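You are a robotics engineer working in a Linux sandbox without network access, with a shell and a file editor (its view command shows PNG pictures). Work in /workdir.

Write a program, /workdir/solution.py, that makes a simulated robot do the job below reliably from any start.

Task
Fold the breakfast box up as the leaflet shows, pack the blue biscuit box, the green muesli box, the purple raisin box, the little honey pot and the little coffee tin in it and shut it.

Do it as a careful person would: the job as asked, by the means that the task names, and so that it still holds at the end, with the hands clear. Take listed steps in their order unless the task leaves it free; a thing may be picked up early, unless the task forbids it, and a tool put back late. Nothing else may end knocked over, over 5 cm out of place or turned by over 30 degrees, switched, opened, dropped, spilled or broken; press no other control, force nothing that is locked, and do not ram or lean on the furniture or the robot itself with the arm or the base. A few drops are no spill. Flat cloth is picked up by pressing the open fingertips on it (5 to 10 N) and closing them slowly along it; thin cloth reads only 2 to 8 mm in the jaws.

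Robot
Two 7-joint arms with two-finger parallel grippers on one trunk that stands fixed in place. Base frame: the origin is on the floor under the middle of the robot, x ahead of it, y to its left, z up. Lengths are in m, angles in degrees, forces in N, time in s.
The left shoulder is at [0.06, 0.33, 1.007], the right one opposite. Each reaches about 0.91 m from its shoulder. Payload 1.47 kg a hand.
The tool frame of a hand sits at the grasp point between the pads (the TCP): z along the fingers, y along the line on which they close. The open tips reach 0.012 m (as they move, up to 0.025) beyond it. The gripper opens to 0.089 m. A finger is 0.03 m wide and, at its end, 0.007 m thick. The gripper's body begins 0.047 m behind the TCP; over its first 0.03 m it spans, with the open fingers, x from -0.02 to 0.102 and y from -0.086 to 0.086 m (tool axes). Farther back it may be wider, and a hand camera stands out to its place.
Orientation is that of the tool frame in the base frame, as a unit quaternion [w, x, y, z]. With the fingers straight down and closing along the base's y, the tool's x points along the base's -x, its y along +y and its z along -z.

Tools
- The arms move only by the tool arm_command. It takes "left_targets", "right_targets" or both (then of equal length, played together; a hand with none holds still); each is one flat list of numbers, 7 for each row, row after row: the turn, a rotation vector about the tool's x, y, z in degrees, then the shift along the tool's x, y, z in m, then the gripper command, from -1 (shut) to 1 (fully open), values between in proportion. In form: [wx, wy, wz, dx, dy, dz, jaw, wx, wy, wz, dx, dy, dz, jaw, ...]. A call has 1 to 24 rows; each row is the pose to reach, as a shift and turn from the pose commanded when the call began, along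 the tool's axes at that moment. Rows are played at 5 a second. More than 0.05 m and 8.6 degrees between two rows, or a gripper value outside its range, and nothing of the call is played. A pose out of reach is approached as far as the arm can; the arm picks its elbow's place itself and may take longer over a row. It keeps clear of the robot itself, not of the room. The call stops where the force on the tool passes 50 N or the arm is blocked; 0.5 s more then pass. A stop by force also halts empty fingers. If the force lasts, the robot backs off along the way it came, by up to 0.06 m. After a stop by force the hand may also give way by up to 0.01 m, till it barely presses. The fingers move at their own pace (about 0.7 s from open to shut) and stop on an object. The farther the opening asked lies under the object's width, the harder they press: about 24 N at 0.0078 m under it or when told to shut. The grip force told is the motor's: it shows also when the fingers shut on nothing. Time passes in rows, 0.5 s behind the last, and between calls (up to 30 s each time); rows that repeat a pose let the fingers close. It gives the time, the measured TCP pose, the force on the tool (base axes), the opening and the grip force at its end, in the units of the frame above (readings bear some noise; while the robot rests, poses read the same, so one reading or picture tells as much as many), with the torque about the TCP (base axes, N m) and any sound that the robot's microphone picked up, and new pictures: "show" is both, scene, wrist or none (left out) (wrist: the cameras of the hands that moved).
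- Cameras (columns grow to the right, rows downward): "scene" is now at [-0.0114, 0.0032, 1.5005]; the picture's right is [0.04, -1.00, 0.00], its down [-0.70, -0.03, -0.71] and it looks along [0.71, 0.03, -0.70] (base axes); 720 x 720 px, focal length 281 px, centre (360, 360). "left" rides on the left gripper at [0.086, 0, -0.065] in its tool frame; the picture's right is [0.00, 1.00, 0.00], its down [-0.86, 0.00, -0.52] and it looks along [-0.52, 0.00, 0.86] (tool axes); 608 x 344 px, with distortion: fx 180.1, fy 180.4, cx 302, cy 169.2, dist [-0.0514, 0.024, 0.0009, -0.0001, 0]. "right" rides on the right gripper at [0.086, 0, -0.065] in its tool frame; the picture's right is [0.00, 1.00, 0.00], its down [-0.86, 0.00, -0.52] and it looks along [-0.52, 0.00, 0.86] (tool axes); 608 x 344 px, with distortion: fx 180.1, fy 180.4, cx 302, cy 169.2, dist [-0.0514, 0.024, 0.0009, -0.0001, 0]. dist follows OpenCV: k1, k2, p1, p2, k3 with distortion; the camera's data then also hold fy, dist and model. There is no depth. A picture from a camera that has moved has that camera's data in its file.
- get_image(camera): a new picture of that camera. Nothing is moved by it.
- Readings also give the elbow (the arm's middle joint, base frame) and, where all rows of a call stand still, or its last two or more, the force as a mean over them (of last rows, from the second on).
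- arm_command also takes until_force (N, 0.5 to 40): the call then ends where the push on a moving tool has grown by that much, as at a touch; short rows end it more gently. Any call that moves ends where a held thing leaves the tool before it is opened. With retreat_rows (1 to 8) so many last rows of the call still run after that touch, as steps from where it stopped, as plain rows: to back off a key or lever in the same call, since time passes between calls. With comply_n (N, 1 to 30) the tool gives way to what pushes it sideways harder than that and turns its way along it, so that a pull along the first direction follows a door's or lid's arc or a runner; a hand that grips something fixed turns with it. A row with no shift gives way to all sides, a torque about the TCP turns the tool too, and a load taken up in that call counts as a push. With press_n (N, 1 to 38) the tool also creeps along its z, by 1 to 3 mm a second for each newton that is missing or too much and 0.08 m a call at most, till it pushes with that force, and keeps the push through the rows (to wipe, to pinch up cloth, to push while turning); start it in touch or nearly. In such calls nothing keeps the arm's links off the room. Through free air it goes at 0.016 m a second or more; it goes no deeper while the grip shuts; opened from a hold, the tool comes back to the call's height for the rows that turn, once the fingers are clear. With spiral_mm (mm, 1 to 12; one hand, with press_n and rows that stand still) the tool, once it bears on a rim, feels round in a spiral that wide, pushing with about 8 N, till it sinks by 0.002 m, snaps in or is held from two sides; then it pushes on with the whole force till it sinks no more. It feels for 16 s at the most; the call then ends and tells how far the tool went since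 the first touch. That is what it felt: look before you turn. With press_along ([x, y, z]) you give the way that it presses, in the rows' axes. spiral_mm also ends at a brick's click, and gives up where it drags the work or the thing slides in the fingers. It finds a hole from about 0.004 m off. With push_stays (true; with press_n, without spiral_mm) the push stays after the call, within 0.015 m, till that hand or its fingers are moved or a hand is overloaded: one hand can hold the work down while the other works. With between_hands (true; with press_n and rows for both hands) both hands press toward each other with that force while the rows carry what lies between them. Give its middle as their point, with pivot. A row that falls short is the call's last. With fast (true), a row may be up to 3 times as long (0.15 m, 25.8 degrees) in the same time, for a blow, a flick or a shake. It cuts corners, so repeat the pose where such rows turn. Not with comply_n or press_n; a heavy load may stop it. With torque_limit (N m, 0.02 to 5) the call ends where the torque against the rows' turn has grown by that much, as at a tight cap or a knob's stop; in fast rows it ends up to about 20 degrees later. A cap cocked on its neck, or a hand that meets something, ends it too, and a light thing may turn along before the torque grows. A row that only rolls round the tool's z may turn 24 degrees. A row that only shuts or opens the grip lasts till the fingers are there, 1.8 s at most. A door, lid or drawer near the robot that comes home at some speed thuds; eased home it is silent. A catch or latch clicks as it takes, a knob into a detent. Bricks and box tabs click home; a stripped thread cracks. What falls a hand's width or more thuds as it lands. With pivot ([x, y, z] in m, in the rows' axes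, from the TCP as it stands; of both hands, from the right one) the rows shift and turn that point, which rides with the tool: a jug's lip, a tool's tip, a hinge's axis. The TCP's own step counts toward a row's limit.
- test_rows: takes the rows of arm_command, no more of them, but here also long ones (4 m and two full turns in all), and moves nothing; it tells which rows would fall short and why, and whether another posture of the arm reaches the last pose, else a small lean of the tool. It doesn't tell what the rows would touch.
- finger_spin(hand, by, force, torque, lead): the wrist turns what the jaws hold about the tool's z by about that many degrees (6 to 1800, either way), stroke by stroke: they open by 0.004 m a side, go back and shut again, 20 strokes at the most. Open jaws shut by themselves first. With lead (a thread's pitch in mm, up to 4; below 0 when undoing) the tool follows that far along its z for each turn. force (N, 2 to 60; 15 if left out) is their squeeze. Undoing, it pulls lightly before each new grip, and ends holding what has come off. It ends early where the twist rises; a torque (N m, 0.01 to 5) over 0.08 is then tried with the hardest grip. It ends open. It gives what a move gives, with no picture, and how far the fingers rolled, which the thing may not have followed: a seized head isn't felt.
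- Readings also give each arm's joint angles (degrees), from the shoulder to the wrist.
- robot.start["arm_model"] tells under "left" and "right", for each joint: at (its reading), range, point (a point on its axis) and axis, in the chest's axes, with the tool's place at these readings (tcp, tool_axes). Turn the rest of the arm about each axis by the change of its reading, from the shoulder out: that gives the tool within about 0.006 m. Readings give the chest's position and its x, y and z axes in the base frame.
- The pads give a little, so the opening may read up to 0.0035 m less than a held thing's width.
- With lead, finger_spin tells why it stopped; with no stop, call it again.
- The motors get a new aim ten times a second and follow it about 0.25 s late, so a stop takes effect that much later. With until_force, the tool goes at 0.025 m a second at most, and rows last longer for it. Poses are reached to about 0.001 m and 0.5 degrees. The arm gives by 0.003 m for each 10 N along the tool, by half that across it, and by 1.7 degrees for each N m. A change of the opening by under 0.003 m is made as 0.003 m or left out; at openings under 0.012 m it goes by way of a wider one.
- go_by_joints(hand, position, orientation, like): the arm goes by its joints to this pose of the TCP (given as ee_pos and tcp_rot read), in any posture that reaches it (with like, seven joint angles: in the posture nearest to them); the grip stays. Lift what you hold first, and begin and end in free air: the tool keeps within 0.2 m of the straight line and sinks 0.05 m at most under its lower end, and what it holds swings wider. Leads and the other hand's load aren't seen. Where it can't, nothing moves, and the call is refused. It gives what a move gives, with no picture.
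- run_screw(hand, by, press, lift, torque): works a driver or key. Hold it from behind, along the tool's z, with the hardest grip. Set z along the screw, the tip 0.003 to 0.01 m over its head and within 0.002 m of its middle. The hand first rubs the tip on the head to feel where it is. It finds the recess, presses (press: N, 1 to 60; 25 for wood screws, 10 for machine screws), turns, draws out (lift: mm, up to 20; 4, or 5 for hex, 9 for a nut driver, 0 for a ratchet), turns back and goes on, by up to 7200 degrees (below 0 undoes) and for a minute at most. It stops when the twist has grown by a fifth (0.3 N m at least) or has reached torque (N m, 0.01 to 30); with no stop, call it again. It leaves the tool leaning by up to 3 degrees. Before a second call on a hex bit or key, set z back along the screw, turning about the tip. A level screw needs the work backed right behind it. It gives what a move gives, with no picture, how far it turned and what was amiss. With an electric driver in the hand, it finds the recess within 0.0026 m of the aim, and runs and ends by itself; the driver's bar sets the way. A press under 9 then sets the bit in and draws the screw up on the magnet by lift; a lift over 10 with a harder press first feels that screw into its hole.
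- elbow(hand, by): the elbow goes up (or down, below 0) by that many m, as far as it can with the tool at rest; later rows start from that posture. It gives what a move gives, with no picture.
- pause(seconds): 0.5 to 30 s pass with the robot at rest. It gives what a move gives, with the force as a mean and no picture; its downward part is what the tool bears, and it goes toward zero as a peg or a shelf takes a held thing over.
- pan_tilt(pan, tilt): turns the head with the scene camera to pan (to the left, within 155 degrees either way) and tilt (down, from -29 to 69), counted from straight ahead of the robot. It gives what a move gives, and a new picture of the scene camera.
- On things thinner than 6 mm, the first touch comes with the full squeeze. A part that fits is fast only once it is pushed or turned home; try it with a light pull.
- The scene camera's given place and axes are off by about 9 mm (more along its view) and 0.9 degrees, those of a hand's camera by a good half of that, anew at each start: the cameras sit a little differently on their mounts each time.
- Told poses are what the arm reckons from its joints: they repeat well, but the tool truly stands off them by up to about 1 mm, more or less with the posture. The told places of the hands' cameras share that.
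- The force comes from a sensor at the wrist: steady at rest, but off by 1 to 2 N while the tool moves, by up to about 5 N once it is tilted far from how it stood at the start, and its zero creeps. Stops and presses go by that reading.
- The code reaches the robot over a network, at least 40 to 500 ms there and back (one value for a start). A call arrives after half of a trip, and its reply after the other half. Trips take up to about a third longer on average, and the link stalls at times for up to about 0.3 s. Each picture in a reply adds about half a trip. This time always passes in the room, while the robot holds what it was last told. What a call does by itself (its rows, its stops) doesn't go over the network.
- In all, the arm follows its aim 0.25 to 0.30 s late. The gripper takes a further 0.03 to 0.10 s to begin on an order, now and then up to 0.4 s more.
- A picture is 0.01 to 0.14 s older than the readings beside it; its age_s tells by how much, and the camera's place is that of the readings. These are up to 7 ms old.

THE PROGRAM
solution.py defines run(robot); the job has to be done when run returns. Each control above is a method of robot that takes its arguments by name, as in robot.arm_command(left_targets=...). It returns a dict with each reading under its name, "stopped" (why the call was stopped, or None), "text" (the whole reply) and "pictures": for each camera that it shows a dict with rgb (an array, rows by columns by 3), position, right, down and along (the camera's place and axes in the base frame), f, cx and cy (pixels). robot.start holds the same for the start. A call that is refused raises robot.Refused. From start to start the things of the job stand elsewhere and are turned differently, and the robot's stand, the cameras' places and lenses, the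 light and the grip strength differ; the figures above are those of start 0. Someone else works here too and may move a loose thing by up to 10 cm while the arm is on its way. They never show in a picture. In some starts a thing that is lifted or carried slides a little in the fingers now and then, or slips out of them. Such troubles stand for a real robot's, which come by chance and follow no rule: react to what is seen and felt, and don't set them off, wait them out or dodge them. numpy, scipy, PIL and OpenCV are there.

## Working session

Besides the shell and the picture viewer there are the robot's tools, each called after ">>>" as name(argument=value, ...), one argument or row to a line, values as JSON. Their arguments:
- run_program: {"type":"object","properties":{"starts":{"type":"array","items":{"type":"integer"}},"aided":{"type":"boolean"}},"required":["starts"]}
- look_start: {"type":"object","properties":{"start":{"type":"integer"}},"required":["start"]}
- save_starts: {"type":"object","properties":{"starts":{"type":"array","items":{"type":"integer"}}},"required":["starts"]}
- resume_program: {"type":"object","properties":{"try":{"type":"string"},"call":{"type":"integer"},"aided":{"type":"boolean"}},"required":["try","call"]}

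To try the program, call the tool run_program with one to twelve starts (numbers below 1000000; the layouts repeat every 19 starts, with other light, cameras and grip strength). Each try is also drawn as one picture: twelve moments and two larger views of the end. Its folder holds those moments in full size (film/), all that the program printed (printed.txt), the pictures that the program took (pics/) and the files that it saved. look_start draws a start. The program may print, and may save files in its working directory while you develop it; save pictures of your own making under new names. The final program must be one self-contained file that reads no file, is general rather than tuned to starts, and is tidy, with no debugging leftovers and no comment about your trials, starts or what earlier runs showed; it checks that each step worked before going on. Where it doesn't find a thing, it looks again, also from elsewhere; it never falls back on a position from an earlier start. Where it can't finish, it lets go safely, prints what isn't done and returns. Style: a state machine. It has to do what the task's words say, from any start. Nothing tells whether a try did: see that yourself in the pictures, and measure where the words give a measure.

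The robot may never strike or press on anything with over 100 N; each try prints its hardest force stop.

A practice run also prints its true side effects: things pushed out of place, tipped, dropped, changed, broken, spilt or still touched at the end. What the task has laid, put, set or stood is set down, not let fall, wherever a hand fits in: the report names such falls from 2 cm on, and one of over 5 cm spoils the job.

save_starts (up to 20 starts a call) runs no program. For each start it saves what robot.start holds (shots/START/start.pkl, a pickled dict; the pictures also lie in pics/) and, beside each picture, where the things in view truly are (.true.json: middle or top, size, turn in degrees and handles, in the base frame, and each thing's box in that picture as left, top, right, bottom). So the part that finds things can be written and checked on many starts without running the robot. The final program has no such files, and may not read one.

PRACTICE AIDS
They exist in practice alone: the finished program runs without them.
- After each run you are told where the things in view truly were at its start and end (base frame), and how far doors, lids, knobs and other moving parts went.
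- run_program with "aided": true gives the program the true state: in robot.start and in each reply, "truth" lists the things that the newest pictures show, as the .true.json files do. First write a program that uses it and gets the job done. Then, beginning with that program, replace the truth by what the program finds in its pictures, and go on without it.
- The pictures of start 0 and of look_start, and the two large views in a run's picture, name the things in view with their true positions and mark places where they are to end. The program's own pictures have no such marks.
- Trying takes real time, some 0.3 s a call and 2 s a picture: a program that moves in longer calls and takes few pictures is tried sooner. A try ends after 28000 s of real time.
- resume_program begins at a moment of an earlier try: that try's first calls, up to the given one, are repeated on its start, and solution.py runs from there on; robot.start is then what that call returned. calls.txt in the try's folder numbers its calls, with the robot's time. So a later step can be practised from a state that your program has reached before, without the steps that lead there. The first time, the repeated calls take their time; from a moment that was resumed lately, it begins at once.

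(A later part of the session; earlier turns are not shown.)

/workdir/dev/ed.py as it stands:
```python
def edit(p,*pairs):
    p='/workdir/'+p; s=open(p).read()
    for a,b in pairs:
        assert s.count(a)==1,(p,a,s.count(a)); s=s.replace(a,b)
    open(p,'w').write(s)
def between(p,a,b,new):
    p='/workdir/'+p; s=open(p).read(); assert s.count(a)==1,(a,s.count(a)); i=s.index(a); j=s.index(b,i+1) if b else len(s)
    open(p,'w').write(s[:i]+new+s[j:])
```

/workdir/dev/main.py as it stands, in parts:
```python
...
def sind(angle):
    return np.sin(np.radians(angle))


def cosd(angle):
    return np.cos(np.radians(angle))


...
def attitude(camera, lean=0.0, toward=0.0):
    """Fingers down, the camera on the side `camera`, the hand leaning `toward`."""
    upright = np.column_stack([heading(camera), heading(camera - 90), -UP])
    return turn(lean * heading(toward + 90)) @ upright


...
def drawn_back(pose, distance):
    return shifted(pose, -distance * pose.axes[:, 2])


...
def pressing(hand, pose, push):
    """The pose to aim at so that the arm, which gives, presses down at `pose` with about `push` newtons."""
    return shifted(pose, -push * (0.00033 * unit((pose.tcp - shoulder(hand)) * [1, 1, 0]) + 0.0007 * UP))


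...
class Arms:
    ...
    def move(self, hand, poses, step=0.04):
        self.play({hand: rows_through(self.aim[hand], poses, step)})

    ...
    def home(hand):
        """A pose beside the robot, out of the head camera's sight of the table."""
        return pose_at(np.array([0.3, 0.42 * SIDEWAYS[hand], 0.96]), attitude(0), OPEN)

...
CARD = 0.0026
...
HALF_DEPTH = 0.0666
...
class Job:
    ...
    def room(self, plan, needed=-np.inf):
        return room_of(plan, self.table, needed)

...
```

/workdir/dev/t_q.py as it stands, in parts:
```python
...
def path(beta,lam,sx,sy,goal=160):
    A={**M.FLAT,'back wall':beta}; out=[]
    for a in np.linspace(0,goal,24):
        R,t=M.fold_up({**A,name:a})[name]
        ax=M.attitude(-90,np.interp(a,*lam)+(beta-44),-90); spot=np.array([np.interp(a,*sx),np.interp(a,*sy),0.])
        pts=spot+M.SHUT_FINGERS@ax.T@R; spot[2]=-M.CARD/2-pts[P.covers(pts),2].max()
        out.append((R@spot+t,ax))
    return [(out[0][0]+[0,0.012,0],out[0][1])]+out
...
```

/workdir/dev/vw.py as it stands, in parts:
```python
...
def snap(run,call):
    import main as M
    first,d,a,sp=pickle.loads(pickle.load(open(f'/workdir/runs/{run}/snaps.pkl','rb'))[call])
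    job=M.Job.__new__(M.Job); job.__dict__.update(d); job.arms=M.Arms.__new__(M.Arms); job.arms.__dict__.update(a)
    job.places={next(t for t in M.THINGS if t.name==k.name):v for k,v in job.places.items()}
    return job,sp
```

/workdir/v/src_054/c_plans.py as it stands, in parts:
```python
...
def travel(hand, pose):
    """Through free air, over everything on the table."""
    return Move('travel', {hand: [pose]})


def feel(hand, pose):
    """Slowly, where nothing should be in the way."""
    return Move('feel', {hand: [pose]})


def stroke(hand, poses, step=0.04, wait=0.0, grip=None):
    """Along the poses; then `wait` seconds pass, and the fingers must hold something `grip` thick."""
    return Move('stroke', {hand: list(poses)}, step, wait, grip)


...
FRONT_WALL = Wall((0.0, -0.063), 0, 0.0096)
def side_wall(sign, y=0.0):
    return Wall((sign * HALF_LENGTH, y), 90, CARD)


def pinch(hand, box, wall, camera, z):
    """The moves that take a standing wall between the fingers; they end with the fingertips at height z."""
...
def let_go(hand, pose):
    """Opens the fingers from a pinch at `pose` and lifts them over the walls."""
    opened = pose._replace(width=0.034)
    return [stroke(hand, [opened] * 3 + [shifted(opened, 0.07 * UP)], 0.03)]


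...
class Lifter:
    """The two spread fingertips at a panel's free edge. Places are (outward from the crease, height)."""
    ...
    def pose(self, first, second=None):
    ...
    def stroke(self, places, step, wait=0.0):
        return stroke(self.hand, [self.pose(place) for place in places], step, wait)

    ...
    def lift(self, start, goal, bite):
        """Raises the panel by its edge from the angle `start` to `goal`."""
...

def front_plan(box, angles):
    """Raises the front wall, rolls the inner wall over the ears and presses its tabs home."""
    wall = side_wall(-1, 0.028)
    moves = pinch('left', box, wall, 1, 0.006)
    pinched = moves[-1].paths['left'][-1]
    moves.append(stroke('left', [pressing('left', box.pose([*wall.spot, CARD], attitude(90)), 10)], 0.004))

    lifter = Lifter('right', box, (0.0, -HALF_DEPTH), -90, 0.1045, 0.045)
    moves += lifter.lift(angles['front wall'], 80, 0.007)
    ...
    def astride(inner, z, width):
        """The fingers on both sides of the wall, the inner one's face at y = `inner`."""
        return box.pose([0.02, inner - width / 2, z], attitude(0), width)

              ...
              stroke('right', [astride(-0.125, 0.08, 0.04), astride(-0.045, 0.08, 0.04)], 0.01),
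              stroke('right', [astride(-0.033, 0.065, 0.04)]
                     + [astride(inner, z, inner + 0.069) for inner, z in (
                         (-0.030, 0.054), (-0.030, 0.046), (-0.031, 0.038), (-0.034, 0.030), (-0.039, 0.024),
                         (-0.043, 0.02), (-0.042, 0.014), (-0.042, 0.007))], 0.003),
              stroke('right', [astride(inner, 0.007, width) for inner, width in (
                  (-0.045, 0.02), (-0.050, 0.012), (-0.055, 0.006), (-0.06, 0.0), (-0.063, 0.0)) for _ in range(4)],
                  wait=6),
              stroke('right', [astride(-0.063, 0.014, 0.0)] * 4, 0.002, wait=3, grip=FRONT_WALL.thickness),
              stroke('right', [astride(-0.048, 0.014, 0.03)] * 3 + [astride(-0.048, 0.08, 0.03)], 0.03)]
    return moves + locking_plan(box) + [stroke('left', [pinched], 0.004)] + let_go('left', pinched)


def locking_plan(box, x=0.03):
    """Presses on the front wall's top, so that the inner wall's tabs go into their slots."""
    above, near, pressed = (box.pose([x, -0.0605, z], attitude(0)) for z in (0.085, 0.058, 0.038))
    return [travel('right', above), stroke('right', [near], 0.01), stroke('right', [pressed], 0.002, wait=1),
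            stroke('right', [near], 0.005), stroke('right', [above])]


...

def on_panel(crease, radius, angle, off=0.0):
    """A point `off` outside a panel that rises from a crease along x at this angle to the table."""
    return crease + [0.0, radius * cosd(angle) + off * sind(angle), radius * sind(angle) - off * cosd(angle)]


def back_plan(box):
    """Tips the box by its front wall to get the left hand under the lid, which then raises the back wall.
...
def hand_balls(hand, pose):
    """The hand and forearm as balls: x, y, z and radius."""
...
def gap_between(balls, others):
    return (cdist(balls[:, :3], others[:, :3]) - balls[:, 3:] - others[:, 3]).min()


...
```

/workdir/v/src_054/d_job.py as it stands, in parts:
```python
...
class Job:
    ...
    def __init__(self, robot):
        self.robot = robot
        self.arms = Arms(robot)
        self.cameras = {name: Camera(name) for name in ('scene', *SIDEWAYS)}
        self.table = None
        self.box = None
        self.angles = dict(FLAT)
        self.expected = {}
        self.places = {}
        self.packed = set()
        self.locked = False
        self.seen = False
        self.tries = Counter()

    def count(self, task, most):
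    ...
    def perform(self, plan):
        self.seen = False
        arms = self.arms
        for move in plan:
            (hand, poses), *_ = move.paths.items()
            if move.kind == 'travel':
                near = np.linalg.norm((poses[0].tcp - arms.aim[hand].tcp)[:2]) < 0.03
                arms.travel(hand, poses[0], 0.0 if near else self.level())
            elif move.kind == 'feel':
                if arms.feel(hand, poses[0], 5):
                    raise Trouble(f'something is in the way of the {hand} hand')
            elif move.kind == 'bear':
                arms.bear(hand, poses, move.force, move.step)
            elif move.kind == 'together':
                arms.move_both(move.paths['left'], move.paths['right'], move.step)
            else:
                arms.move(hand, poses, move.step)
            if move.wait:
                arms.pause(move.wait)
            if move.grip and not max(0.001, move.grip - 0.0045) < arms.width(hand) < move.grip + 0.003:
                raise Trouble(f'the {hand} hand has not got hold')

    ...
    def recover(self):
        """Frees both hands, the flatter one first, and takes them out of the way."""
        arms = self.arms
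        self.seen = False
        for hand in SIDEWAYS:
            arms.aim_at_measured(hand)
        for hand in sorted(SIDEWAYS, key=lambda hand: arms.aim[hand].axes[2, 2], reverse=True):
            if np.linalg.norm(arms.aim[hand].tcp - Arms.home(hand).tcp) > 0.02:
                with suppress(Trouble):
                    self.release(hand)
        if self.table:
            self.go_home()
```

View /workdir/runs/054_start152/film.png

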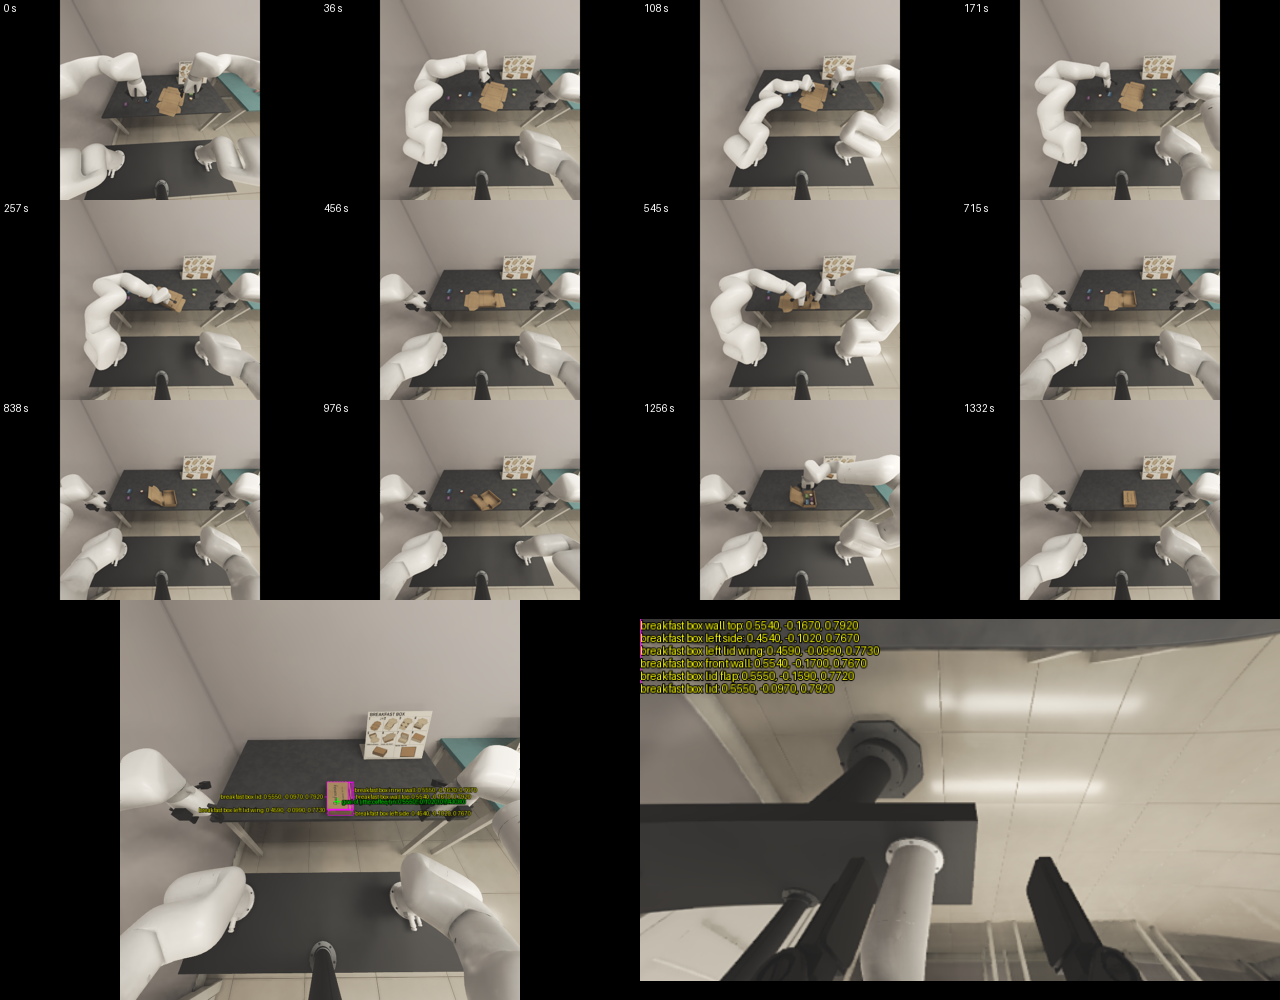

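```bash
cd /workdir && for r in runs/054_*; do echo "#### $r"; grep -n -B7 -A5 "^Trouble" $r/log.txt | sed -E 's/^[0-9]+[-:]//' | cut -c1-230; done
```

```text
#### runs/054_start144
169 front_wall>work r(19,-65,80) F(0,-2,1) w39 FW=84 lfE=89 rS=80 WT=54
170 front_wall>work r(20,-54,27) F(0,-1,8) w28 FW=90 IW=43 rfE=92 rS=90 WT=98
171 front_wall>work r(20,-54,10) F(1,0,5) w27 box(2,-1,1;1,0) IW=57
172 front_wall>work r(19,-57,10) F(1,5,4) w24 FW=89 IW=67 rfE=90 WT=93
173 work>pause l(-100,27,6) F(0,1,17) w3 r(19,-59,10) F(0,3,6) w22 IW=76 WT=87
174 front_wall>work r(19,-62,13) F(-2,0,-2) w15 box(2,-2,4;-0,1) IW=100 rS=89 WT=73
175 work>pause l(-100,27,6) F(0,1,17) w3 r(19,-63,13) F(0,-2,-2) w13 IW=105 WT=70
Trouble in locking the front wall: the right hand has not got hold
176 recover>release l(-104,30,65) F(0,0,0) w15 box(2,0,5;1,2) IW=109
177 recover>release r(19,-62,84) F(0,0,0) w22 box(2,0,2;1,0) IW=103 WT=76
178 go_home>travel r(-242,-377,221) F(0,0,0) w89
179 go_home>travel l(-237,465,214) F(0,1,0) w89
180 go_home>travel l(-236,463,220) F(0,0,0) w89
--
298 searching_views>head_views pic:scene
299 move_thing>travel r(-70,-351,103) F(0,-1,0) w79
300 move_thing>travel r(-70,-351,103) F(0,-1,0) w79 ELBOW 37  ## right hand out of reach, approached as far as the arm can: row 1
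301 move_thing>look_closely pic:right
302 carry>travel r(-70,-351,103) F(0,-1,0) w79
303 carry>feel r(-70,-352,13) F(0,0,0) w79 muesli(-125,-303,10;49,0)
304 move_thing>carry r(-70,-352,6) F(0,-1,0) w50
Trouble in packing the things: the right hand has not got hold
305 recover>release r(-71,-352,78) F(0,0,0) w62
306 go_home>travel r(-376,-109,219) F(0,-1,0) w89
307 go_home>travel r(-376,-109,219) F(0,0,0) w89 ELBOW 41  ## right hand out of reach, approached as far as the arm can: row 1
== packing at 307 t=864 real=2375 cpu=55
308 view_of_box>travel r(-45,41,210) F(0,-1,0) w89
#### runs/054_start145
333 searching_views>head_views pic:scene
334 move_thing>travel l(-303,38,104) F(0,0,0) w89
335 move_thing>look_closely pic:left
336 carry>travel l(-301,37,104) F(1,0,0) w89
337 carry>feel l(-300,37,14) F(0,0,0) w89
338 move_thing>carry l(-300,37,8) F(0,1,1) w70
339 move_thing>carry l(-277,28,32) F(0,0,0) w60  ## stopped in row 6 (left hand): the held thing left the tool
Trouble in packing the things: the blue biscuit box slipped out of the fingers
340 release>feel l(-277,29,0) F(1,0,0) w60
341 recover>release l(-277,29,74) F(0,0,0) w72
342 go_home>travel l(-500,-79,219) F(0,0,0) w89
== packing at 342 t=958 real=2542 cpu=55
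343 view_of_box>travel l(-45,40,210) F(0,0,0) w89
#### runs/054_start149
312 searching_views>head_views pic:scene
313 move_thing>travel l(-382,95,104) F(0,0,0) w88
314 move_thing>look_closely pic:left
315 carry>travel l(-382,95,104) F(0,0,0) w88
316 carry>feel l(-382,95,14) F(0,0,0) w88
317 move_thing>carry l(-382,95,8) F(0,0,0) w70
318 move_thing>carry l(-180,-5,69) F(0,0,0) w60 biscuit(-183,-3,10;2,0)  ## stopped in row 18 (left hand): the held thing left the tool
Trouble in packing the things: the blue biscuit box slipped out of the fingers
319 release>feel l(-179,-6,19) F(0,-1,1) w60  ## stopped in row 15 (left hand): touch
320 recover>release l(-180,-7,92) F(0,0,-1) w72
321 go_home>travel l(-489,-97,218) F(0,0,-1) w88
322 go_home>travel l(-504,-101,219) F(0,0,0) w88
323 go_home>travel l(-504,-101,219) F(0,0,0) w88 ELBOW 36  ## left hand out of reach, approached as far as the arm can: row 1
--
341 searching_views>head_views pic:scene
342 move_thing>travel l(-404,224,101) F(0,0,0) w69
343 move_thing>look_closely pic:left
344 carry>travel l(-404,224,102) F(0,0,0) w69
345 carry>feel l(-404,224,11) F(0,0,0) w69
346 move_thing>carry l(-404,224,8) F(0,0,0) w50
347 move_thing>carry l(-208,23,35) F(0,0,0) w40 raisin(-257,75,9;37,0)  ## stopped in row 16 (left hand): the held thing left the tool
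Trouble in packing the things: the purple raisin box slipped out of the fingers
348 release>feel l(-207,23,0) F(0,0,0) w40
349 recover>release l(-207,23,71) F(0,0,-1) w52
350 go_home>travel l(-489,-96,220) F(0,0,0) w89
351 go_home>travel l(-503,-102,219) F(0,0,0) w89
352 go_home>travel l(-504,-102,219) F(0,0,0) w89 ELBOW 41  ## left hand out of reach, approached as far as the arm can: row 1
#### runs/054_start152
131 go_home>travel r(-257,-317,219) F(1,0,0) w89
132 searching_views>head_views pic:scene
133 move_thing>travel l(59,341,101) F(0,0,0) w57
134 move_thing>look_closely pic:left
135 carry>travel l(61,343,101) F(-1,0,0) w57
136 carry>feel l(61,342,11) F(0,0,1) w57 coffee(130,331,9;-128,0)
137 move_thing>carry l(61,342,7) F(0,0,0) w28
Trouble in folding the ears in: the left hand has not got hold
138 recover>release l(61,343,78) F(0,0,0) w40
139 go_home>travel l(-252,523,219) F(-1,0,0) w88
== ears at 139 t=445 real=1164 cpu=25
140 view_of_box>travel r(-43,39,212) F(1,0,0) w89
141 view_of_box>travel r(-45,39,210) F(1,0,0) w89
```

```bash
cd /workdir && for r in 144 145 149 152; do echo "#### $r"; awk '/^== front_wall/{f=1} /^== back_wall/{f=0} f' runs/054_start$r/log.txt | grep -v "go_home\|view_of\|pic:" | sed -E 's/front_wall>work //; s/work>//' | cut -c1-150; done
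```

```text
#### 144
== front_wall at 154 t=422 real=1169 cpu=27
155 travel l(-106,28,75) F(0,0,0) w40
156 feel l(-105,27,9) F(0,1,0) w40
157 l(-101,28,7) F(0,0,2) w3 lS=90
158 l(-101,28,7) F(-2,4,20) w3
159 travel r(2,-195,70) F(0,0,0) w44
160 feel r(1,-196,6) F(0,0,0) w44
161 bear r(1,-196,0) F(1,0,2) w45
162 bear r(-4,-188,1) F(0,-8,0) w44 box(2,1,1;1,0) FW=3 WT=2
163 r(-1,-99,93) F(0,-2,1) w45 FW=73 IW=8 lfE=88 WT=9
164 r(-1,-41,56) F(-1,-3,5) w45 FW=91 IW=13 lfE=91 rfE=107 rS=86 WT=73
165 r(0,-41,53) F(-2,-4,10) w46 IW=9 rS=88 WT=80
166 pause l(-100,28,6) F(-2,3,20) w3 r(0,-41,53) F(-2,-3,9) w46
167 r(-1,-131,120) F(0,0,0) w44 FW=51 IW=1 lfE=87 rfE=87 WT=45
168 travel r(20,-150,120) F(0,0,0) w40
169 r(19,-65,80) F(0,-2,1) w39 FW=84 lfE=89 rS=80 WT=54
170 r(20,-54,27) F(0,-1,8) w28 FW=90 IW=43 rfE=92 rS=90 WT=98
171 r(20,-54,10) F(1,0,5) w27 box(2,-1,1;1,0) IW=57
172 r(19,-57,10) F(1,5,4) w24 FW=89 IW=67 rfE=90 WT=93
173 pause l(-100,27,6) F(0,1,17) w3 r(19,-59,10) F(0,3,6) w22 IW=76 WT=87
174 r(19,-62,13) F(-2,0,-2) w15 box(2,-2,4;-0,1) IW=100 rS=89 WT=73
175 pause l(-100,27,6) F(0,1,17) w3 r(19,-63,13) F(0,-2,-2) w13 IW=105 WT=70
Trouble in locking the front wall: the right hand has not got hold
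176 recover>release l(-104,30,65) F(0,0,0) w15 box(2,0,5;1,2) IW=109
177 recover>release r(19,-62,84) F(0,0,0) w22 box(2,0,2;1,0) IW=103 WT=76
== front_wall at 180 t=514 real=1533 cpu=28
   box [ 0.541 -0.04 ] 0.8 err [-0.3  0.6] -0.2 FW=89/90 WT=86/76 IW=89/103 rS=89/88 rfE=98/90 lS=92/90 lfE=95/90
185 travel r(30,-60,87) F(1,0,0) w0
186 travel r(30,-61,85) F(0,0,0) w0
187 r(30,-60,58) F(0,0,0) w0
188 r(32,-59,52) F(-8,-3,24) w0 FW=90 IW=89 WT=90  ## heard: click, click
189 pause l(-234,463,220) F(0,1,0) w89 r(32,-58,52) F(-8,-3,23) w0
190 r(31,-60,58) F(0,0,0) w0
191 r(31,-61,85) F(0,-1,0) w0
== front_wall at 191 t=538 real=1612 cpu=33
   box [ 0.541 -0.04 ] 0.8 err [0.3 0.8] -0.2 FW=88/89 WT=99/91 IW=81/88 rS=89/89 rfE=97/90 lS=90/90 lfE=97/90
#### 145
== front_wall at 160 t=440 real=1210 cpu=28
161 travel l(-105,29,74) F(0,0,0) w40
162 feel l(-105,28,8) F(0,0,0) w40
163 l(-100,28,6) F(0,0,2) w3 lS=90
164 l(-100,28,6) F(-3,2,20) w3
165 travel r(1,-195,70) F(0,0,0) w45
166 feel r(1,-195,6) F(0,0,0) w45
167 bear r(1,-195,-1) F(0,0,0) w45
168 bear r(0,-195,-1) F(0,0,3) w45
169 bear r(-5,-187,0) F(1,-8,0) w45 box(2,3,-0;1,0) FW=3
170 r(-1,-99,92) F(0,-2,0) w45 FW=71 IW=8 lfE=88 WT=9
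171 r(-1,-41,56) F(-1,-3,5) w45 FW=91 IW=13 lfE=92 rfE=106 rS=85 WT=72
172 r(-1,-40,52) F(-2,-2,9) w46 IW=10 rS=87 WT=80
173 pause l(-100,29,5) F(-1,1,17) w3 r(-1,-40,52) F(-2,-2,8) w46 WT=81
174 r(-1,-132,120) F(0,0,0) w45 FW=51 IW=1 lfE=87 rfE=83 WT=44
175 travel r(19,-150,119) F(0,0,0) w40
176 r(19,-64,80) F(0,-1,0) w40 FW=83 lfE=89 rfE=90 rS=79 WT=53
177 r(20,-50,30) F(-1,0,2) w31 FW=90 IW=32 rfE=93 rS=92 WT=98  ## stopped in row 23 (right hand): the held thing left the tool
178 l(-100,29,5) F(0,0,0) w3 r(21,-53,23) F(-1,0,2) w28 box(2,1,1;0,0) IW=46  ## stopped in row 3 (right hand): the held thing left the tool
179 l(-99,28,4) F(1,3,16) w3 r(21,-54,10) F(0,2,5) w26 IW=59 rfE=90
180 r(21,-58,10) F(-1,6,6) w21 FW=89 IW=77 rS=90 WT=87
181 pause l(-100,27,4) F(2,0,14) w3 r(21,-59,9) F(-1,5,6) w20 box(2,-1,-0;0,0) IW=81 WT=84
182 r(20,-63,12) F(-1,2,-3) w14 box(2,-2,2;0,1) IW=103 WT=71
183 pause l(-100,26,4) F(0,1,14) w3 r(21,-64,12) F(1,-2,0) w9 IW=109
184 r(20,-63,80) F(0,0,0) w30 box(2,-1,-0;0,0) IW=102 WT=77
185 travel r(30,-61,84) F(0,0,0) w0
186 r(30,-61,58) F(0,0,0) w0
187 r(31,-59,50) F(-12,-2,26) w0 FW=90 IW=90 WT=90  ## heard: click, click
188 pause l(-100,26,4) F(2,-1,12) w3 r(31,-59,50) F(-11,-2,25) w0
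189 r(30,-60,57) F(0,0,0) w0
190 r(30,-61,84) F(0,0,0) w0
191 l(-101,28,6) F(0,-1,0) w3 box(1,-0,2;0,1)
192 l(-101,28,75) F(0,0,0) w34
== front_wall at 192 t=536 real=1641 cpu=28
   box [ 0.51  -0.098] 0.2 err [-0.2  0.2] 0.2 FW=90/89 WT=87/90 IW=90/89 rS=89/89 rfE=98/90 lS=91/89 lfE=99/90
#### 149
== front_wall at 145 t=395 real=1104 cpu=25
146 travel l(-107,28,74) F(0,0,-1) w40
147 travel l(-106,28,75) F(0,0,-1) w40
148 feel l(-105,29,9) F(0,0,0) w40
149 l(-101,28,8) F(1,-1,2) w3 box(1,-2,2;0,0) lS=90
150 l(-101,28,8) F(-2,3,20) w3
151 travel r(2,-196,70) F(1,0,0) w45
152 feel r(2,-196,6) F(1,0,0) w45
153 bear r(1,-196,0) F(0,-1,2) w45
154 bear r(-4,-187,2) F(1,-9,0) w45 box(2,2,1;1,0) FW=3 IW=2 WT=2
155 r(0,-99,92) F(0,-2,1) w45 FW=73 IW=8 lfE=88 WT=8
156 r(0,-41,56) F(0,-3,5) w46 FW=91 IW=13 lfE=95 rfE=106 rS=86 WT=73
157 r(0,-40,53) F(-2,-4,10) w46 IW=9 rS=88 WT=81
158 pause l(-100,29,6) F(-1,3,16) w3 r(1,-40,53) F(-2,-4,10) w46
159 r(0,-131,120) F(1,0,0) w45 box(2,0,1;0,0) FW=51 IW=1 lfE=87 rfE=85 WT=45
160 travel r(20,-150,121) F(1,-1,0) w41
161 r(20,-65,81) F(1,-1,1) w40 FW=84 lfE=89 rfE=90 rS=80 WT=54
162 r(22,-54,26) F(0,-1,8) w27 FW=90 IW=44 rfE=92 rS=92 WT=98
163 r(21,-54,11) F(1,-2,6) w27 IW=57
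164 r(22,-58,11) F(0,3,6) w20 FW=89 IW=82 rfE=90 rS=89 WT=84
165 pause l(-100,28,4) F(1,1,13) w3 r(22,-59,10) F(0,2,7) w18 IW=88 WT=80
166 r(20,-64,13) F(2,-3,-3) w9 box(1,-1,3;0,1) IW=110 WT=71
167 pause l(-101,29,4) F(0,1,13) w3 r(20,-64,13) F(1,-3,-3) w9
168 r(20,-63,80) F(1,0,0) w30 box(1,-1,1;0,0) IW=103 WT=76
169 travel r(30,-60,85) F(1,0,0) w0
170 r(30,-60,59) F(1,0,0) w0
171 r(30,-58,51) F(-11,-2,26) w0 FW=90 IW=88 WT=91  ## heard: click, click
172 pause l(-101,29,4) F(1,1,14) w3 r(30,-58,51) F(-11,-1,26) w0 IW=87 WT=93
173 r(30,-60,58) F(0,-1,0) w0
174 r(30,-60,86) F(1,0,0) w0
175 l(-101,29,6) F(0,0,-1) w3 box(0,-1,3;0,0)
176 l(-101,29,76) F(0,0,-1) w34
== front_wall at 176 t=488 real=1495 cpu=25
   box [ 0.513 -0.1  ] -0.2 err [1.  0.4] -0.2 FW=89/89 WT=87/93 IW=90/86 rS=90/90 rfE=98/90 lS=89/90 lfE=99/90
#### 152
== front_wall at 175 t=567 real=1560 cpu=34
176 travel l(-106,28,76) F(-1,0,0) w40
177 feel l(-106,28,10) F(0,0,0) w40
178 l(-101,28,9) F(-1,1,5) w3 lS=90
179 l(-101,28,9) F(-4,5,24) w3
180 travel r(2,-196,70) F(1,0,0) w45
181 feel r(2,-197,6) F(1,0,0) w45
182 bear r(2,-197,0) F(0,0,3) w45
183 bear r(-3,-189,0) F(1,-7,0) w45 box(2,1,0;1,0) FW=2
184 r(-1,-101,93) F(0,-2,1) w45 FW=72 IW=8 lfE=88 WT=9
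185 r(0,-42,56) F(0,-3,5) w45 FW=91 IW=13 lfE=94 rfE=104 rS=86 WT=74
186 r(1,-42,53) F(-2,-3,10) w46 IW=9 rS=88 WT=81
187 pause l(-100,27,6) F(0,2,18) w3 r(1,-42,53) F(-1,-2,9) w46
188 r(0,-133,120) F(1,0,0) w45 FW=51 IW=1 lfE=87 rfE=84 WT=46
189 travel r(20,-151,120) F(1,0,0) w40
190 r(20,-66,80) F(0,-1,1) w40 FW=83 lfE=89 rfE=89 rS=80 WT=54
191 r(20,-52,33) F(1,-1,0) w31 FW=90 IW=28 rfE=93 rS=92 WT=98  ## stopped in row 21 (right hand): the held thing left the tool
192 l(-100,27,4) F(1,-1,13) w3 r(23,-55,12) F(1,-1,6) w26 IW=57 rfE=90
193 r(22,-58,12) F(2,3,6) w21 FW=89 IW=78 rS=89 WT=86
194 pause l(-100,27,4) F(0,0,14) w3 r(22,-59,12) F(1,1,6) w18 box(1,-1,0;-0,0) IW=86 WT=81
195 r(21,-64,14) F(3,-3,-1) w9 box(1,-1,2;-0,1) IW=109 WT=71
196 pause l(-101,27,4) F(-2,2,17) w3 r(21,-64,14) F(3,-3,-1) w9
197 r(20,-63,80) F(1,-1,0) w30 box(1,-1,0;-0,0) IW=103 WT=76
198 travel r(30,-60,85) F(1,-1,0) w0
199 r(30,-60,58) F(1,0,0) w0
200 r(30,-59,51) F(-10,-5,24) w0 FW=91 IW=89 WT=90  ## heard: click, click
201 pause l(-100,27,3) F(1,1,12) w3 r(31,-59,51) F(-10,-5,24) w0
202 r(30,-60,58) F(1,0,0) w0
203 r(31,-60,85) F(1,-1,0) w0
204 l(-101,28,5) F(0,0,0) w3 box(0,0,2;-0,1)
205 l(-101,28,76) F(0,0,0) w34
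== front_wall at 205 t=675 real=1982 cpu=34
   box [ 0.534 -0.039] 0.1 err [-0.5 -0.3] 0.1 FW=89/89 WT=87/91 IW=90/89 rS=90/89 rfE=97/90 lS=90/89 lfE=92/90
```

```bash
cd /workdir && python3 - <<'EOF'
import sys; sys.path.insert(0,'dev')
from ed import *
edit('src/c_plans.py',("stroke('right', [astride(-0.063, 0.014, 0.0)] * 4, 0.002, wait=3, grip=FRONT_WALL.thickness),",
"stroke('right', [astride(-0.063, 0.014, 0.0)] * 4, 0.002, wait=6, grip=FRONT_WALL.thickness + 0.002),"))
EOF
cat >> dev/harness.py <<'EOF'

def stall(job):
    fp=M.front_plan
    def plan(box,angles):
        p=fp(box,angles)
        if job.tries['front wall']==0:
            i=next(i for i,m in enumerate(p) if m.wait==6)
            for k in (i,i+1):
                p[k]=p[k]._replace(paths={'right':[box.pose([0.02,-0.057,0.007 if k==i else 0.014],M.attitude(0),0.024)]*4})
        return p
    M.front_plan=plan
EOF
./stub.sh "resume=('054_start149',145),patch=harness.stall,stop='back_wall'"; awk 'length>120' dev/main.py
```

```text
(no output)
```

>>> resume_program(
  try="054_start149",
  call=145,
  aided=true,
)

```text
start 149: the program ran to its end; ended at 935 s after 159 calls; force stops 0; side effects: none; picture: runs/055_start149/film.png
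truly, at the start (base frame, m): breakfast box middle [0.553, 0.071, 0.741], turned -106.0 degrees; blue biscuit box middle [0.521, 0.355, 0.75], turned 18.0 degrees; breakfast box inside top [0.554, 0.071, 0.743], turned -106.0 degrees; green muesli box middle [0.723, -0.302, 0.75], turned 89.0 degrees; purple raisin box middle [0.641, 0.411, 0.749], turned 34.0 degrees; little honey pot middle [0.534, -0.218, 0.75], turned 148.0 degrees; little coffee tin middle [0.723, 0.251, 0.75], turned 178.0 degrees; breakfast box right front ear middle [0.429, -0.025, 0.741], turned to -0.0 degrees (shut 90.0, open 0.0); breakfast box right side middle [0.518, -0.051, 0.741], turned to 0.0 degrees (shut 90.0, open 0.0); breakfast box right back ear middle [0.605, -0.076, 0.741], turned to 0.0 degrees (shut 90.0, open 0.0); breakfast box left front ear middle [0.499, 0.218, 0.741], turned to -0.0 degrees (shut 90.0, open 0.0); breakfast box inner wall middle [0.41, 0.112, 0.741], turned to -0.0 degrees (shut 90.0, open 0.0); breakfast box wall top middle [0.437, 0.104, 0.741], turned to -0.0 degrees (shut 90.0, open 0.0); breakfast box front wall middle [0.464, 0.096, 0.741], turned to -0.0 degrees (shut 90.0, open 0.0); breakfast box left side middle [0.588, 0.193, 0.741], turned to 0.0 degrees (shut 90.0, open 0.0); breakfast box right lid wing middle [0.695, -0.09, 0.741], turned to 0.0 degrees (shut 90.0, open 0.0)
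truly, at the end (base frame, m): breakfast box middle [0.508, -0.1, 0.742], turned -1.0 degrees; blue biscuit box middle [0.521, 0.355, 0.75], turned 18.0 degrees; breakfast box inside top [0.508, -0.099, 0.743], turned -1.0 degrees; green muesli box middle [0.723, -0.302, 0.75], turned 89.0 degrees; purple raisin box middle [0.641, 0.411, 0.749], turned 34.0 degrees; little honey pot middle [0.539, -0.451, 0.75], turned 148.0 degrees; little coffee tin middle [0.723, 0.251, 0.75], turned 178.0 degrees; breakfast box left front ear middle [0.43, -0.165, 0.771], turned to 84.1 degrees (shut 90.0, open 0.0); breakfast box wall top middle [0.506, -0.203, 0.779], turned to 56.8 degrees (shut 90.0, open 0.0); breakfast box inner wall middle [0.507, -0.185, 0.8], turned to 35.0 degrees (shut 90.0, open 0.0); breakfast box front wall middle [0.507, -0.185, 0.759], turned to 43.0 degrees (shut 90.0, open 0.0); breakfast box left side middle [0.403, -0.098, 0.766], turned to 80.5 degrees (shut 90.0, open 0.0); breakfast box lid flap middle [0.514, 0.16, 0.742], turned to 0.1 degrees (shut 90.0, open 0.0); breakfast box left lid wing middle [0.397, 0.083, 0.742], turned to 0.5 degrees (shut 90.0, open 0.0); breakfast box right front ear middle [0.584, -0.168, 0.771], turned to 84.8 degrees (shut 90.0, open 0.0)
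truly, parts that move: breakfast box right front ear turns from 90 (shut) to 0 (open) degrees: -0 at the start, -1.3 to 145.4 on the way, 84.8 at the end; breakfast box right side turns from 90 (shut) to 0 (open) degrees: 0 at the start, 0 to 134.9 on the way, 80.1 at the end; breakfast box right back ear turns from 90 (shut) to 0 (open) degrees: 0 at the start, -1.3 to 152.1 on the way, 87.6 at the end; breakfast box left front ear turns from 90 (shut) to 0 (open) degrees: -0 at the start, -2.5 to 144.8 on the way, 84.1 at the end; breakfast box inner wall turns from 90 (shut) to 0 (open) degrees: -0 at the start, -0 to 61.6 on the way, 35 at the end; breakfast box wall top turns from 90 (shut) to 0 (open) degrees: -0 at the start, -0 to 98.3 on the way, 56.8 at the end; breakfast box front wall turns from 90 (shut) to 0 (open) degrees: -0 at the start, -0.7 to 90.8 on the way, 43 at the end; breakfast box left side turns from 90 (shut) to 0 (open) degrees: 0 at the start, 0 to 135.7 on the way, 80.5 at the end
```

```bash
cd /workdir; cat runs/055_start149/log.txt | grep -v "go_home\|view_of\|pic:" | sed -E 's/front_wall>work //; s/work>//' | cut -c1-170 | head -120
```

```text
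146 travel l(-107,29,74) F(0,0,0) w40 box(0,-1,2;0,0) lbE=88 lfE=84 lS=76 rbE=89
147 feel l(-106,29,8) F(0,0,0) w40
148 l(-102,29,7) F(1,0,1) w3 lS=90
149 l(-102,28,6) F(-1,2,18) w3
150 travel r(2,-195,70) F(1,0,0) w45 rfE=85
151 feel r(2,-195,6) F(1,0,0) w45
152 bear r(2,-195,0) F(0,-1,2) w45
153 bear r(-3,-187,1) F(1,-9,0) w45 box(0,2,1;1,0) FW=3 WT=2
154 r(-1,-100,92) F(0,-3,1) w45 FW=73 IW=7 lfE=88 WT=8
155 r(0,-41,56) F(-1,-3,5) w46 FW=91 IW=13 lfE=95 rfE=106 rS=86 WT=73
156 r(1,-41,53) F(-2,-4,9) w46 IW=9 rS=88 WT=80
157 pause l(-102,29,5) F(0,2,16) w3 r(1,-40,53) F(-2,-3,9) w46
158 r(0,-131,120) F(1,-1,0) w45 box(0,0,1;0,0) FW=51 IW=1 lfE=87 rfE=85 WT=45
159 travel r(20,-150,120) F(1,-1,0) w40
160 r(21,-64,81) F(1,-2,1) w40 FW=84 lfE=89 rfE=90 rS=80 WT=54
161 r(21,-54,26) F(0,-1,9) w28 FW=90 IW=42 rfE=93 rS=91 WT=98
162 r(22,-54,11) F(2,-2,6) w28 IW=57
163 r(21,-55,10) F(1,0,6) w26 IW=60 rfE=90
164 pause l(-101,28,3) F(1,1,11) w3 r(21,-56,9) F(1,-1,5) w26
165 r(20,-57,14) F(0,-1,-1) w25 box(-1,-1,5;0,2) IW=62 lS=91
166 pause l(-102,29,3) F(-1,2,14) w3 r(20,-57,14) F(0,-1,0) w25
Trouble in locking the front wall: the right hand has not got hold
167 recover>release l(-104,31,64) F(0,0,0) w15 FW=89
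168 recover>release r(20,-57,85) F(1,0,0) w37 box(-2,-13,54;0,13) FW=87 IW=50 lS=89 rS=89 WT=84
== front_wall at 173 t=485 real=236 cpu=1
   box [ 0.509 -0.093] 0.2 err [-0.6  1.7] 0.2 FW=52/52 WT=45/57 IW=45/35 rS=77/89 rfE=86/85 lS=84/81 lfE=97/84
180 travel l(-106,29,73) F(0,0,0) w40
181 travel l(-106,28,75) F(0,0,0) w40
182 feel l(-105,29,8) F(0,0,0) w40
183 l(-101,28,7) F(-1,1,3) w3 lfE=87 lS=90
184 l(-101,28,6) F(-4,4,20) w3
185 travel r(-1,-179,130) F(0,-1,-1) w45
186 feel r(-1,-179,60) F(0,-1,0) w45
187 r(0,-100,92) F(1,-1,0) w45 box(1,-4,1;-0,0)
188 r(0,-41,55) F(0,1,6) w45 FW=55 IW=44 rfE=94 WT=73
189 r(1,-38,53) F(-2,3,12) w46 FW=58 IW=48 lfE=91 rfE=97 WT=70
190 pause l(-101,27,5) F(1,1,14) w3 r(1,-38,53) F(-2,3,12) w46
191 r(0,-133,120) F(1,-1,1) w45 FW=52 IW=35 lfE=87 rfE=85 WT=57
192 travel r(20,-151,120) F(1,-1,0) w40
193 r(20,-66,80) F(1,-1,0) w40 rS=80
194 r(23,-49,30) F(0,6,13) w32 box(2,-2,1;-0,0) FW=63 IW=44 lfE=106 rfE=112 rS=90 WT=72
195 r(22,-50,14) F(-1,4,14) w35 box(2,-4,1;-0,0) IW=46 rfE=105
196 r(22,-59,12) F(1,3,10) w35 FW=51 lfE=91 rfE=88
197 pause l(-100,27,3) F(3,-1,9) w3 r(22,-59,12) F(0,2,11) w35
198 r(21,-63,15) F(2,1,3) w30 FW=44 lfE=86 rfE=86
199 pause l(-101,28,2) F(2,-2,8) w3 r(20,-63,14) F(2,1,3) w30 box(-0,-4,1;-0,0) WT=75
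Trouble in locking the front wall: the right hand has not got hold
200 recover>release l(-104,31,65) F(0,0,0) w15
201 recover>release r(20,-63,84) F(1,-1,0) w43 IW=35 lfE=84 lS=80 rS=80 WT=57
== front_wall at 205 t=595 real=503 cpu=5
   box [ 0.509 -0.096] -0.3 err [-0.3  1.3] -0.3 FW=44/43 WT=45/57 IW=46/35 rS=78/80 rfE=85/85 lS=83/80 lfE=82/84
211 travel l(-106,27,74) F(0,0,0) w40
212 feel l(-106,28,8) F(0,0,0) w40
213 l(-101,28,6) F(0,1,4) w3 lfE=86 lS=90
214 l(-101,28,6) F(-1,2,20) w3
215 travel r(0,-185,119) F(1,0,0) w45
216 feel r(-1,-186,49) F(1,-1,0) w45 box(0,-3,1;-1,0)
217 r(0,-99,91) F(1,0,0) w45
218 r(0,-42,52) F(1,0,0) w45
219 r(0,-42,47) F(1,0,0) w45
220 pause l(-101,27,4) F(-1,1,18) w3 r(0,-42,47) F(1,0,0) w45
221 r(0,-132,119) F(1,0,0) w45
222 travel r(20,-150,120) F(1,0,0) w40
223 r(20,-66,79) F(1,0,0) w40
224 r(22,-51,27) F(1,4,11) w32 box(1,-0,1;0,0) FW=58 IW=44 lfE=100 rfE=120 rS=88 WT=73
225 r(22,-55,12) F(0,0,10) w35 FW=54 lfE=93 rfE=113
226 r(22,-59,12) F(0,3,11) w34 FW=48 lfE=87 rfE=106
227 pause l(-101,28,2) F(3,0,10) w3 r(21,-60,12) F(-1,2,11) w34 box(1,-2,1;0,0) IW=46
228 r(21,-63,14) F(3,0,3) w30 FW=43 rfE=98 rS=85
229 pause l(-102,28,2) F(0,1,13) w3 r(20,-63,14) F(2,0,4) w30 WT=75
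Trouble in locking the front wall: the right hand has not got hold
230 recover>release l(-104,31,64) F(0,0,0) w15 box(-1,-2,1;-1,0)
231 recover>release r(20,-63,83) F(1,0,0) w42 IW=35 lfE=84 lS=80 rfE=85 rS=80 WT=57
== front_wall at 236 t=704 real=774 cpu=10
   box [ 0.508 -0.096] -0.7 err [0.2 1.6] 0.3 FW=43/43 WT=45/57 IW=46/35 rS=79/80 rfE=85/85 lS=82/80 lfE=83/84
242 travel l(-107,27,75) F(0,0,0) w41
243 travel l(-105,28,75) F(0,0,-1) w41
244 feel l(-105,28,9) F(0,0,0) w41
245 l(-101,28,7) F(1,0,2) w3 box(1,-3,1;-0,0) lfE=86 lS=90
246 l(-101,28,7) F(-3,5,21) w3
247 travel r(0,-186,118) F(1,-1,0) w44
248 feel r(0,-187,48) F(1,0,1) w44
249 r(0,-100,93) F(1,0,0) w44
250 r(0,-42,53) F(1,0,0) w44
251 r(1,-42,48) F(1,0,0) w44
252 pause l(-101,27,5) F(0,-1,15) w3 r(1,-42,48) F(1,0,0) w44
253 r(0,-133,121) F(1,0,0) w45
254 travel r(21,-151,120) F(1,0,0) w40
255 r(20,-66,80) F(1,-1,0) w40
256 r(23,-52,28) F(1,3,10) w32 box(2,-1,1;1,0) FW=57 IW=45 lfE=100 rfE=118 rS=87 WT=73
257 r(23,-53,12) F(1,3,8) w34 lfE=95 rfE=116
258 r(23,-59,12) F(0,4,11) w30 FW=48 lfE=87 rfE=105
259 pause l(-100,28,3) F(3,-1,9) w3 r(22,-61,12) F(-1,2,11) w30 box(1,-3,1;-0,0)
260 r(21,-64,14) F(3,-1,2) w30 FW=44 rfE=97 rS=85
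261 pause l(-102,28,2) F(1,-2,9) w3 r(21,-64,14) F(2,-1,3) w30 WT=75
Trouble in locking the front wall: the right hand has not got hold
262 recover>release l(-103,31,64) F(0,0,-1) w15
263 recover>release r(20,-64,84) F(0,0,0) w42 IW=35 lfE=84 lS=80 rfE=85 rS=80 WT=57
== front_wall at 267 t=814 real=1052 cpu=14
   box [ 0.508 -0.097] -0.9 err [0.1 2. ] 0.1 FW=43/43 WT=45/57 IW=47/35 rS=80/80 rfE=84/85 lS=83/80 lfE=82/84
273 travel l(-105,29,73) F(0,0,0) w40
274 travel l(-105,28,74) F(0,0,0) w40
275 feel l(-105,28,9) F(0,0,0) w40
276 l(-101,28,6) F(0,0,0) w3 lfE=87 lS=90
277 l(-101,27,6) F(-3,3,19) w3
278 travel r(0,-186,117) F(1,0,0) w45
279 feel r(1,-186,47) F(1,0,0) w45 box(1,-4,1;-0,0)
280 r(0,-100,92) F(1,0,0) w45
281 r(0,-42,53) F(1,-1,0) w45
282 r(0,-42,48) F(1,0,1) w45
283 pause l(-101,26,4) F(0,-1,12) w3 r(0,-42,48) F(1,-1,1) w45
284 r(-1,-132,119) F(1,0,0) w45
285 travel r(20,-150,119) F(1,0,0) w41
286 r(20,-66,79) F(1,-1,0) w41
287 r(23,-51,28) F(0,2,11) w32 box(2,-2,1;1,0) FW=58 IW=44 lfE=102 rfE=120 rS=88 WT=73
288 r(22,-51,13) F(1,4,9) w34 lfE=97
289 r(22,-57,12) F(0,5,10) w33 FW=51 lfE=88 rfE=108
290 pause l(-100,27,2) F(2,0,11) w3 r(22,-59,12) F(0,4,11) w33
291 r(20,-63,14) F(3,0,3) w30 box(1,-4,1;-0,0) FW=44 rfE=98 rS=86 WT=75
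292 pause l(-101,27,2) F(0,1,10) w3 r(20,-63,14) F(1,0,3) w30
```

```bash
cd /workdir && python3 - <<'EOF'
import sys; sys.path.insert(0,'dev')
from ed import *
between('src/c_plans.py','def front_plan(box, angles):','def locking_plan','''def astride(box, inner, z, width):
    """The fingers on both sides of the front wall, the inner one's face at y = `inner`."""
    return box.pose([0.02, inner - width / 2, z], attitude(0), width)


def curling(box, angles):
    """The moves that raise the front wall and crease its top, and the poses that then bring the fingers astride it."""
    lifter = Lifter('right', box, (0.0, -HALF_DEPTH), -90, 0.1045, 0.045)
    moves = lifter.lift(angles['front wall'], 80, 0.007) + [
        lifter.stroke([(0.01, 0.09), (0.0, 0.09), (-0.01, 0.088), (-0.02, 0.082), (-0.03, 0.074),
                       (-0.038, 0.064), (-0.04, 0.056), (-0.04, 0.048)], 0.004, wait=3),
        lifter.stroke([(-0.034, 0.08), (0.0, 0.11), (0.05, 0.12)], 0.006),
        travel('right', astride(box, -0.13, 0.12, 0.04)),
        stroke('right', [astride(box, -0.125, 0.08, 0.04), astride(box, -0.045, 0.08, 0.04)], 0.01)]
    return moves, [astride(box, -0.033, 0.065, 0.04)] + [astride(box, -0.03, z, 0.039) for z in (0.054, 0.046)]


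def scooping(box, angles):
    """Like `curling`, for a wall that is curled already: the lower finger of the leaning hand pushes it up."""
    def around(angle, lean=45, width=0.07):
        finger = on_panel(np.array([0.02, -HALF_DEPTH, 0.0]), 0.04, 180 - angle, -0.002)
        return box.pose(finger + width / 2 * np.array([0, cosd(lean), sind(lean)]), attitude(0, lean, -90), width)

    rising = [around(angle) for angle in np.linspace(min(angles['front wall'], 90) - 12, 90, 8)]
    return ([travel('right', drawn_back(rising[0], 0.07)), feel('right', rising[0]), stroke('right', rising, 0.006)],
            [around(90, 30, 0.05), around(90, 15, 0.041)])


def front_plan(box, angles):
    """Raises the front wall, rolls the inner wall over the ears and presses its tabs home."""
    wall = side_wall(-1, 0.028)
    holding = pinch('left', box, wall, 1, 0.006)
    pinched = holding[-1].paths['left'][-1]
    holding.append(stroke('left', [pressing('left', box.pose([*wall.spot, CARD], attitude(90)), 10)], 0.004))
    raising, entering = (scooping if angles['wall top'] + angles['inner wall'] > 70 else curling)(box, angles)
    rolling = [stroke('right', entering + [astride(box, inner, z, inner + 0.069) for inner, z in (
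                   (-0.031, 0.038), (-0.034, 0.030), (-0.039, 0.024), (-0.043, 0.02), (-0.042, 0.014), (-0.042, 0.007))],
                   0.003),
               stroke('right', [astride(box, inner, 0.007, width) for inner, width in (
                   (-0.045, 0.02), (-0.050, 0.012), (-0.055, 0.006), (-0.06, 0.0), (-0.063, 0.0)) for _ in range(4)],
                   wait=6),
               stroke('right', [astride(box, -0.063, 0.014, 0.0)] * 4, 0.002, wait=6, grip=0.0115),
               stroke('right', [astride(box, -0.048, z, 0.03) for z in (0.014, 0.014, 0.014, 0.08)], 0.03)]
    return holding + raising + rolling + locking_plan(box) + [stroke('left', [pinched], 0.004)] + let_go('left', pinched)


''')
edit('src/c_plans.py',('''def on_panel(crease, radius, angle, off=0.0):
    """A point `off` outside a panel that rises from a crease along x at this angle to the table."""
    return crease + [0.0, radius * cosd(angle) + off * sind(angle), radius * sind(angle) - off * cosd(angle)]


''',''),('''def astride(box, inner''','''def on_panel(crease, radius, angle, off=0.0):
    """A point `off` outside a panel that rises from a crease along x at this angle to the table."""
    return crease + [0.0, radius * cosd(angle) + off * sind(angle), radius * sind(angle) - off * cosd(angle)]


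def astride(box, inner'''))
edit('src/d_job.py',('''        self.seen = False
        self.tries''','''        self.seen = False
        self.worker = None
        self.tries'''),
('''            (hand, poses), *_ = move.paths.items()
''','''            (hand, poses), *_ = move.paths.items()
            self.worker = hand
'''),
('''"""Frees both hands, the flatter one first, and takes them out of the way."""''','''"""Frees the hand that was at work, then the one that held the box, and takes both out of the way."""'''),
('''key=lambda hand: arms.aim[hand].axes[2, 2], reverse=True):''','''key=lambda hand: hand != self.worker):'''))
EOF
./build.sh; awk 'length>120' dev/main.py
```

```text
                   (-0.031, 0.038), (-0.034, 0.030), (-0.039, 0.024), (-0.043, 0.02), (-0.042, 0.014), (-0.042, 0.007))],
    return holding + raising + rolling + locking_plan(box) + [stroke('left', [pinched], 0.004)] + let_go('left', pinched)
```

```bash
cd /workdir && python3 - <<'EOF'
import sys; sys.path.insert(0,'dev')
from ed import *
between('src/c_plans.py','    raising, entering = (scooping','def locking_plan','''    raising, rolling = (scooping if angles['wall top'] + angles['inner wall'] > 70 else curling)(box, angles)
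    rolling += [astride(box, inner, z, inner + 0.069) for inner, z in (
        (-0.031, 0.038), (-0.034, 0.030), (-0.039, 0.024), (-0.043, 0.02), (-0.042, 0.014), (-0.042, 0.007))]
    squeezing = [astride(box, inner, 0.007, width) for inner, width in (
        (-0.045, 0.02), (-0.050, 0.012), (-0.055, 0.006), (-0.06, 0.0), (-0.063, 0.0)) for _ in range(4)]
    return [*holding, *raising, stroke('right', rolling, 0.003), stroke('right', squeezing, wait=6),
            stroke('right', [astride(box, -0.063, 0.014, 0.0)] * 4, 0.002, wait=6, grip=0.0115),
            stroke('right', [astride(box, -0.048, z, 0.03) for z in (0.014, 0.014, 0.014, 0.08)], 0.03),
            *locking_plan(box), stroke('left', [pinched], 0.004), *let_go('left', pinched)]


''')
edit('dev/harness.py',("    M.front_plan=plan\n","    M.front_plan=plan; M.MOST_TROUBLES=2\n"))
EOF
./stub.sh "resume=('054_start149',145),patch=harness.stall,stop='back_wall'"; awk 'length>120' dev/main.py; cd dev; python3 - <<'EOF'
import main as M, numpy as np, pickle
from vw import snap
job,_=snap('055_start149',205)
for run,call in (('054_start149',145),('054_start152',175),('054_start144',154)):
    job,_=snap(run,call)
    a={**job.angles,'front wall':44,'wall top':45,'inner wall':46}
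    print(job.box.origin,job.room(M.front_plan(job.box,a)),job.room(M.front_plan(job.box,job.angles)))
p=M.front_plan(job.box,a)
L=M.hand_balls('left',p[3].paths['left'][-1])
print(min(M.gap_between(M.hand_balls('right',q),L) for m in p[4:9] for q in m.paths['right']))
p=M.front_plan(job.box,job.angles)
print(min(M.gap_between(M.hand_balls('right',q),L) for m in p[4:14] for q in m.paths['right']))
EOF
```

```text
[ 0.51196467 -0.09931706  0.74044175] 0.02453883991394023 0.02453883991394023
[ 0.53494403 -0.03910716  0.74084233] 0.002130601107466816 0.002130601107466816
[ 0.53941753 -0.04138108  0.74034233] 0.0017976323710913664 0.0017976323710913664
0.036761246819607823
0.023571893663518265
```

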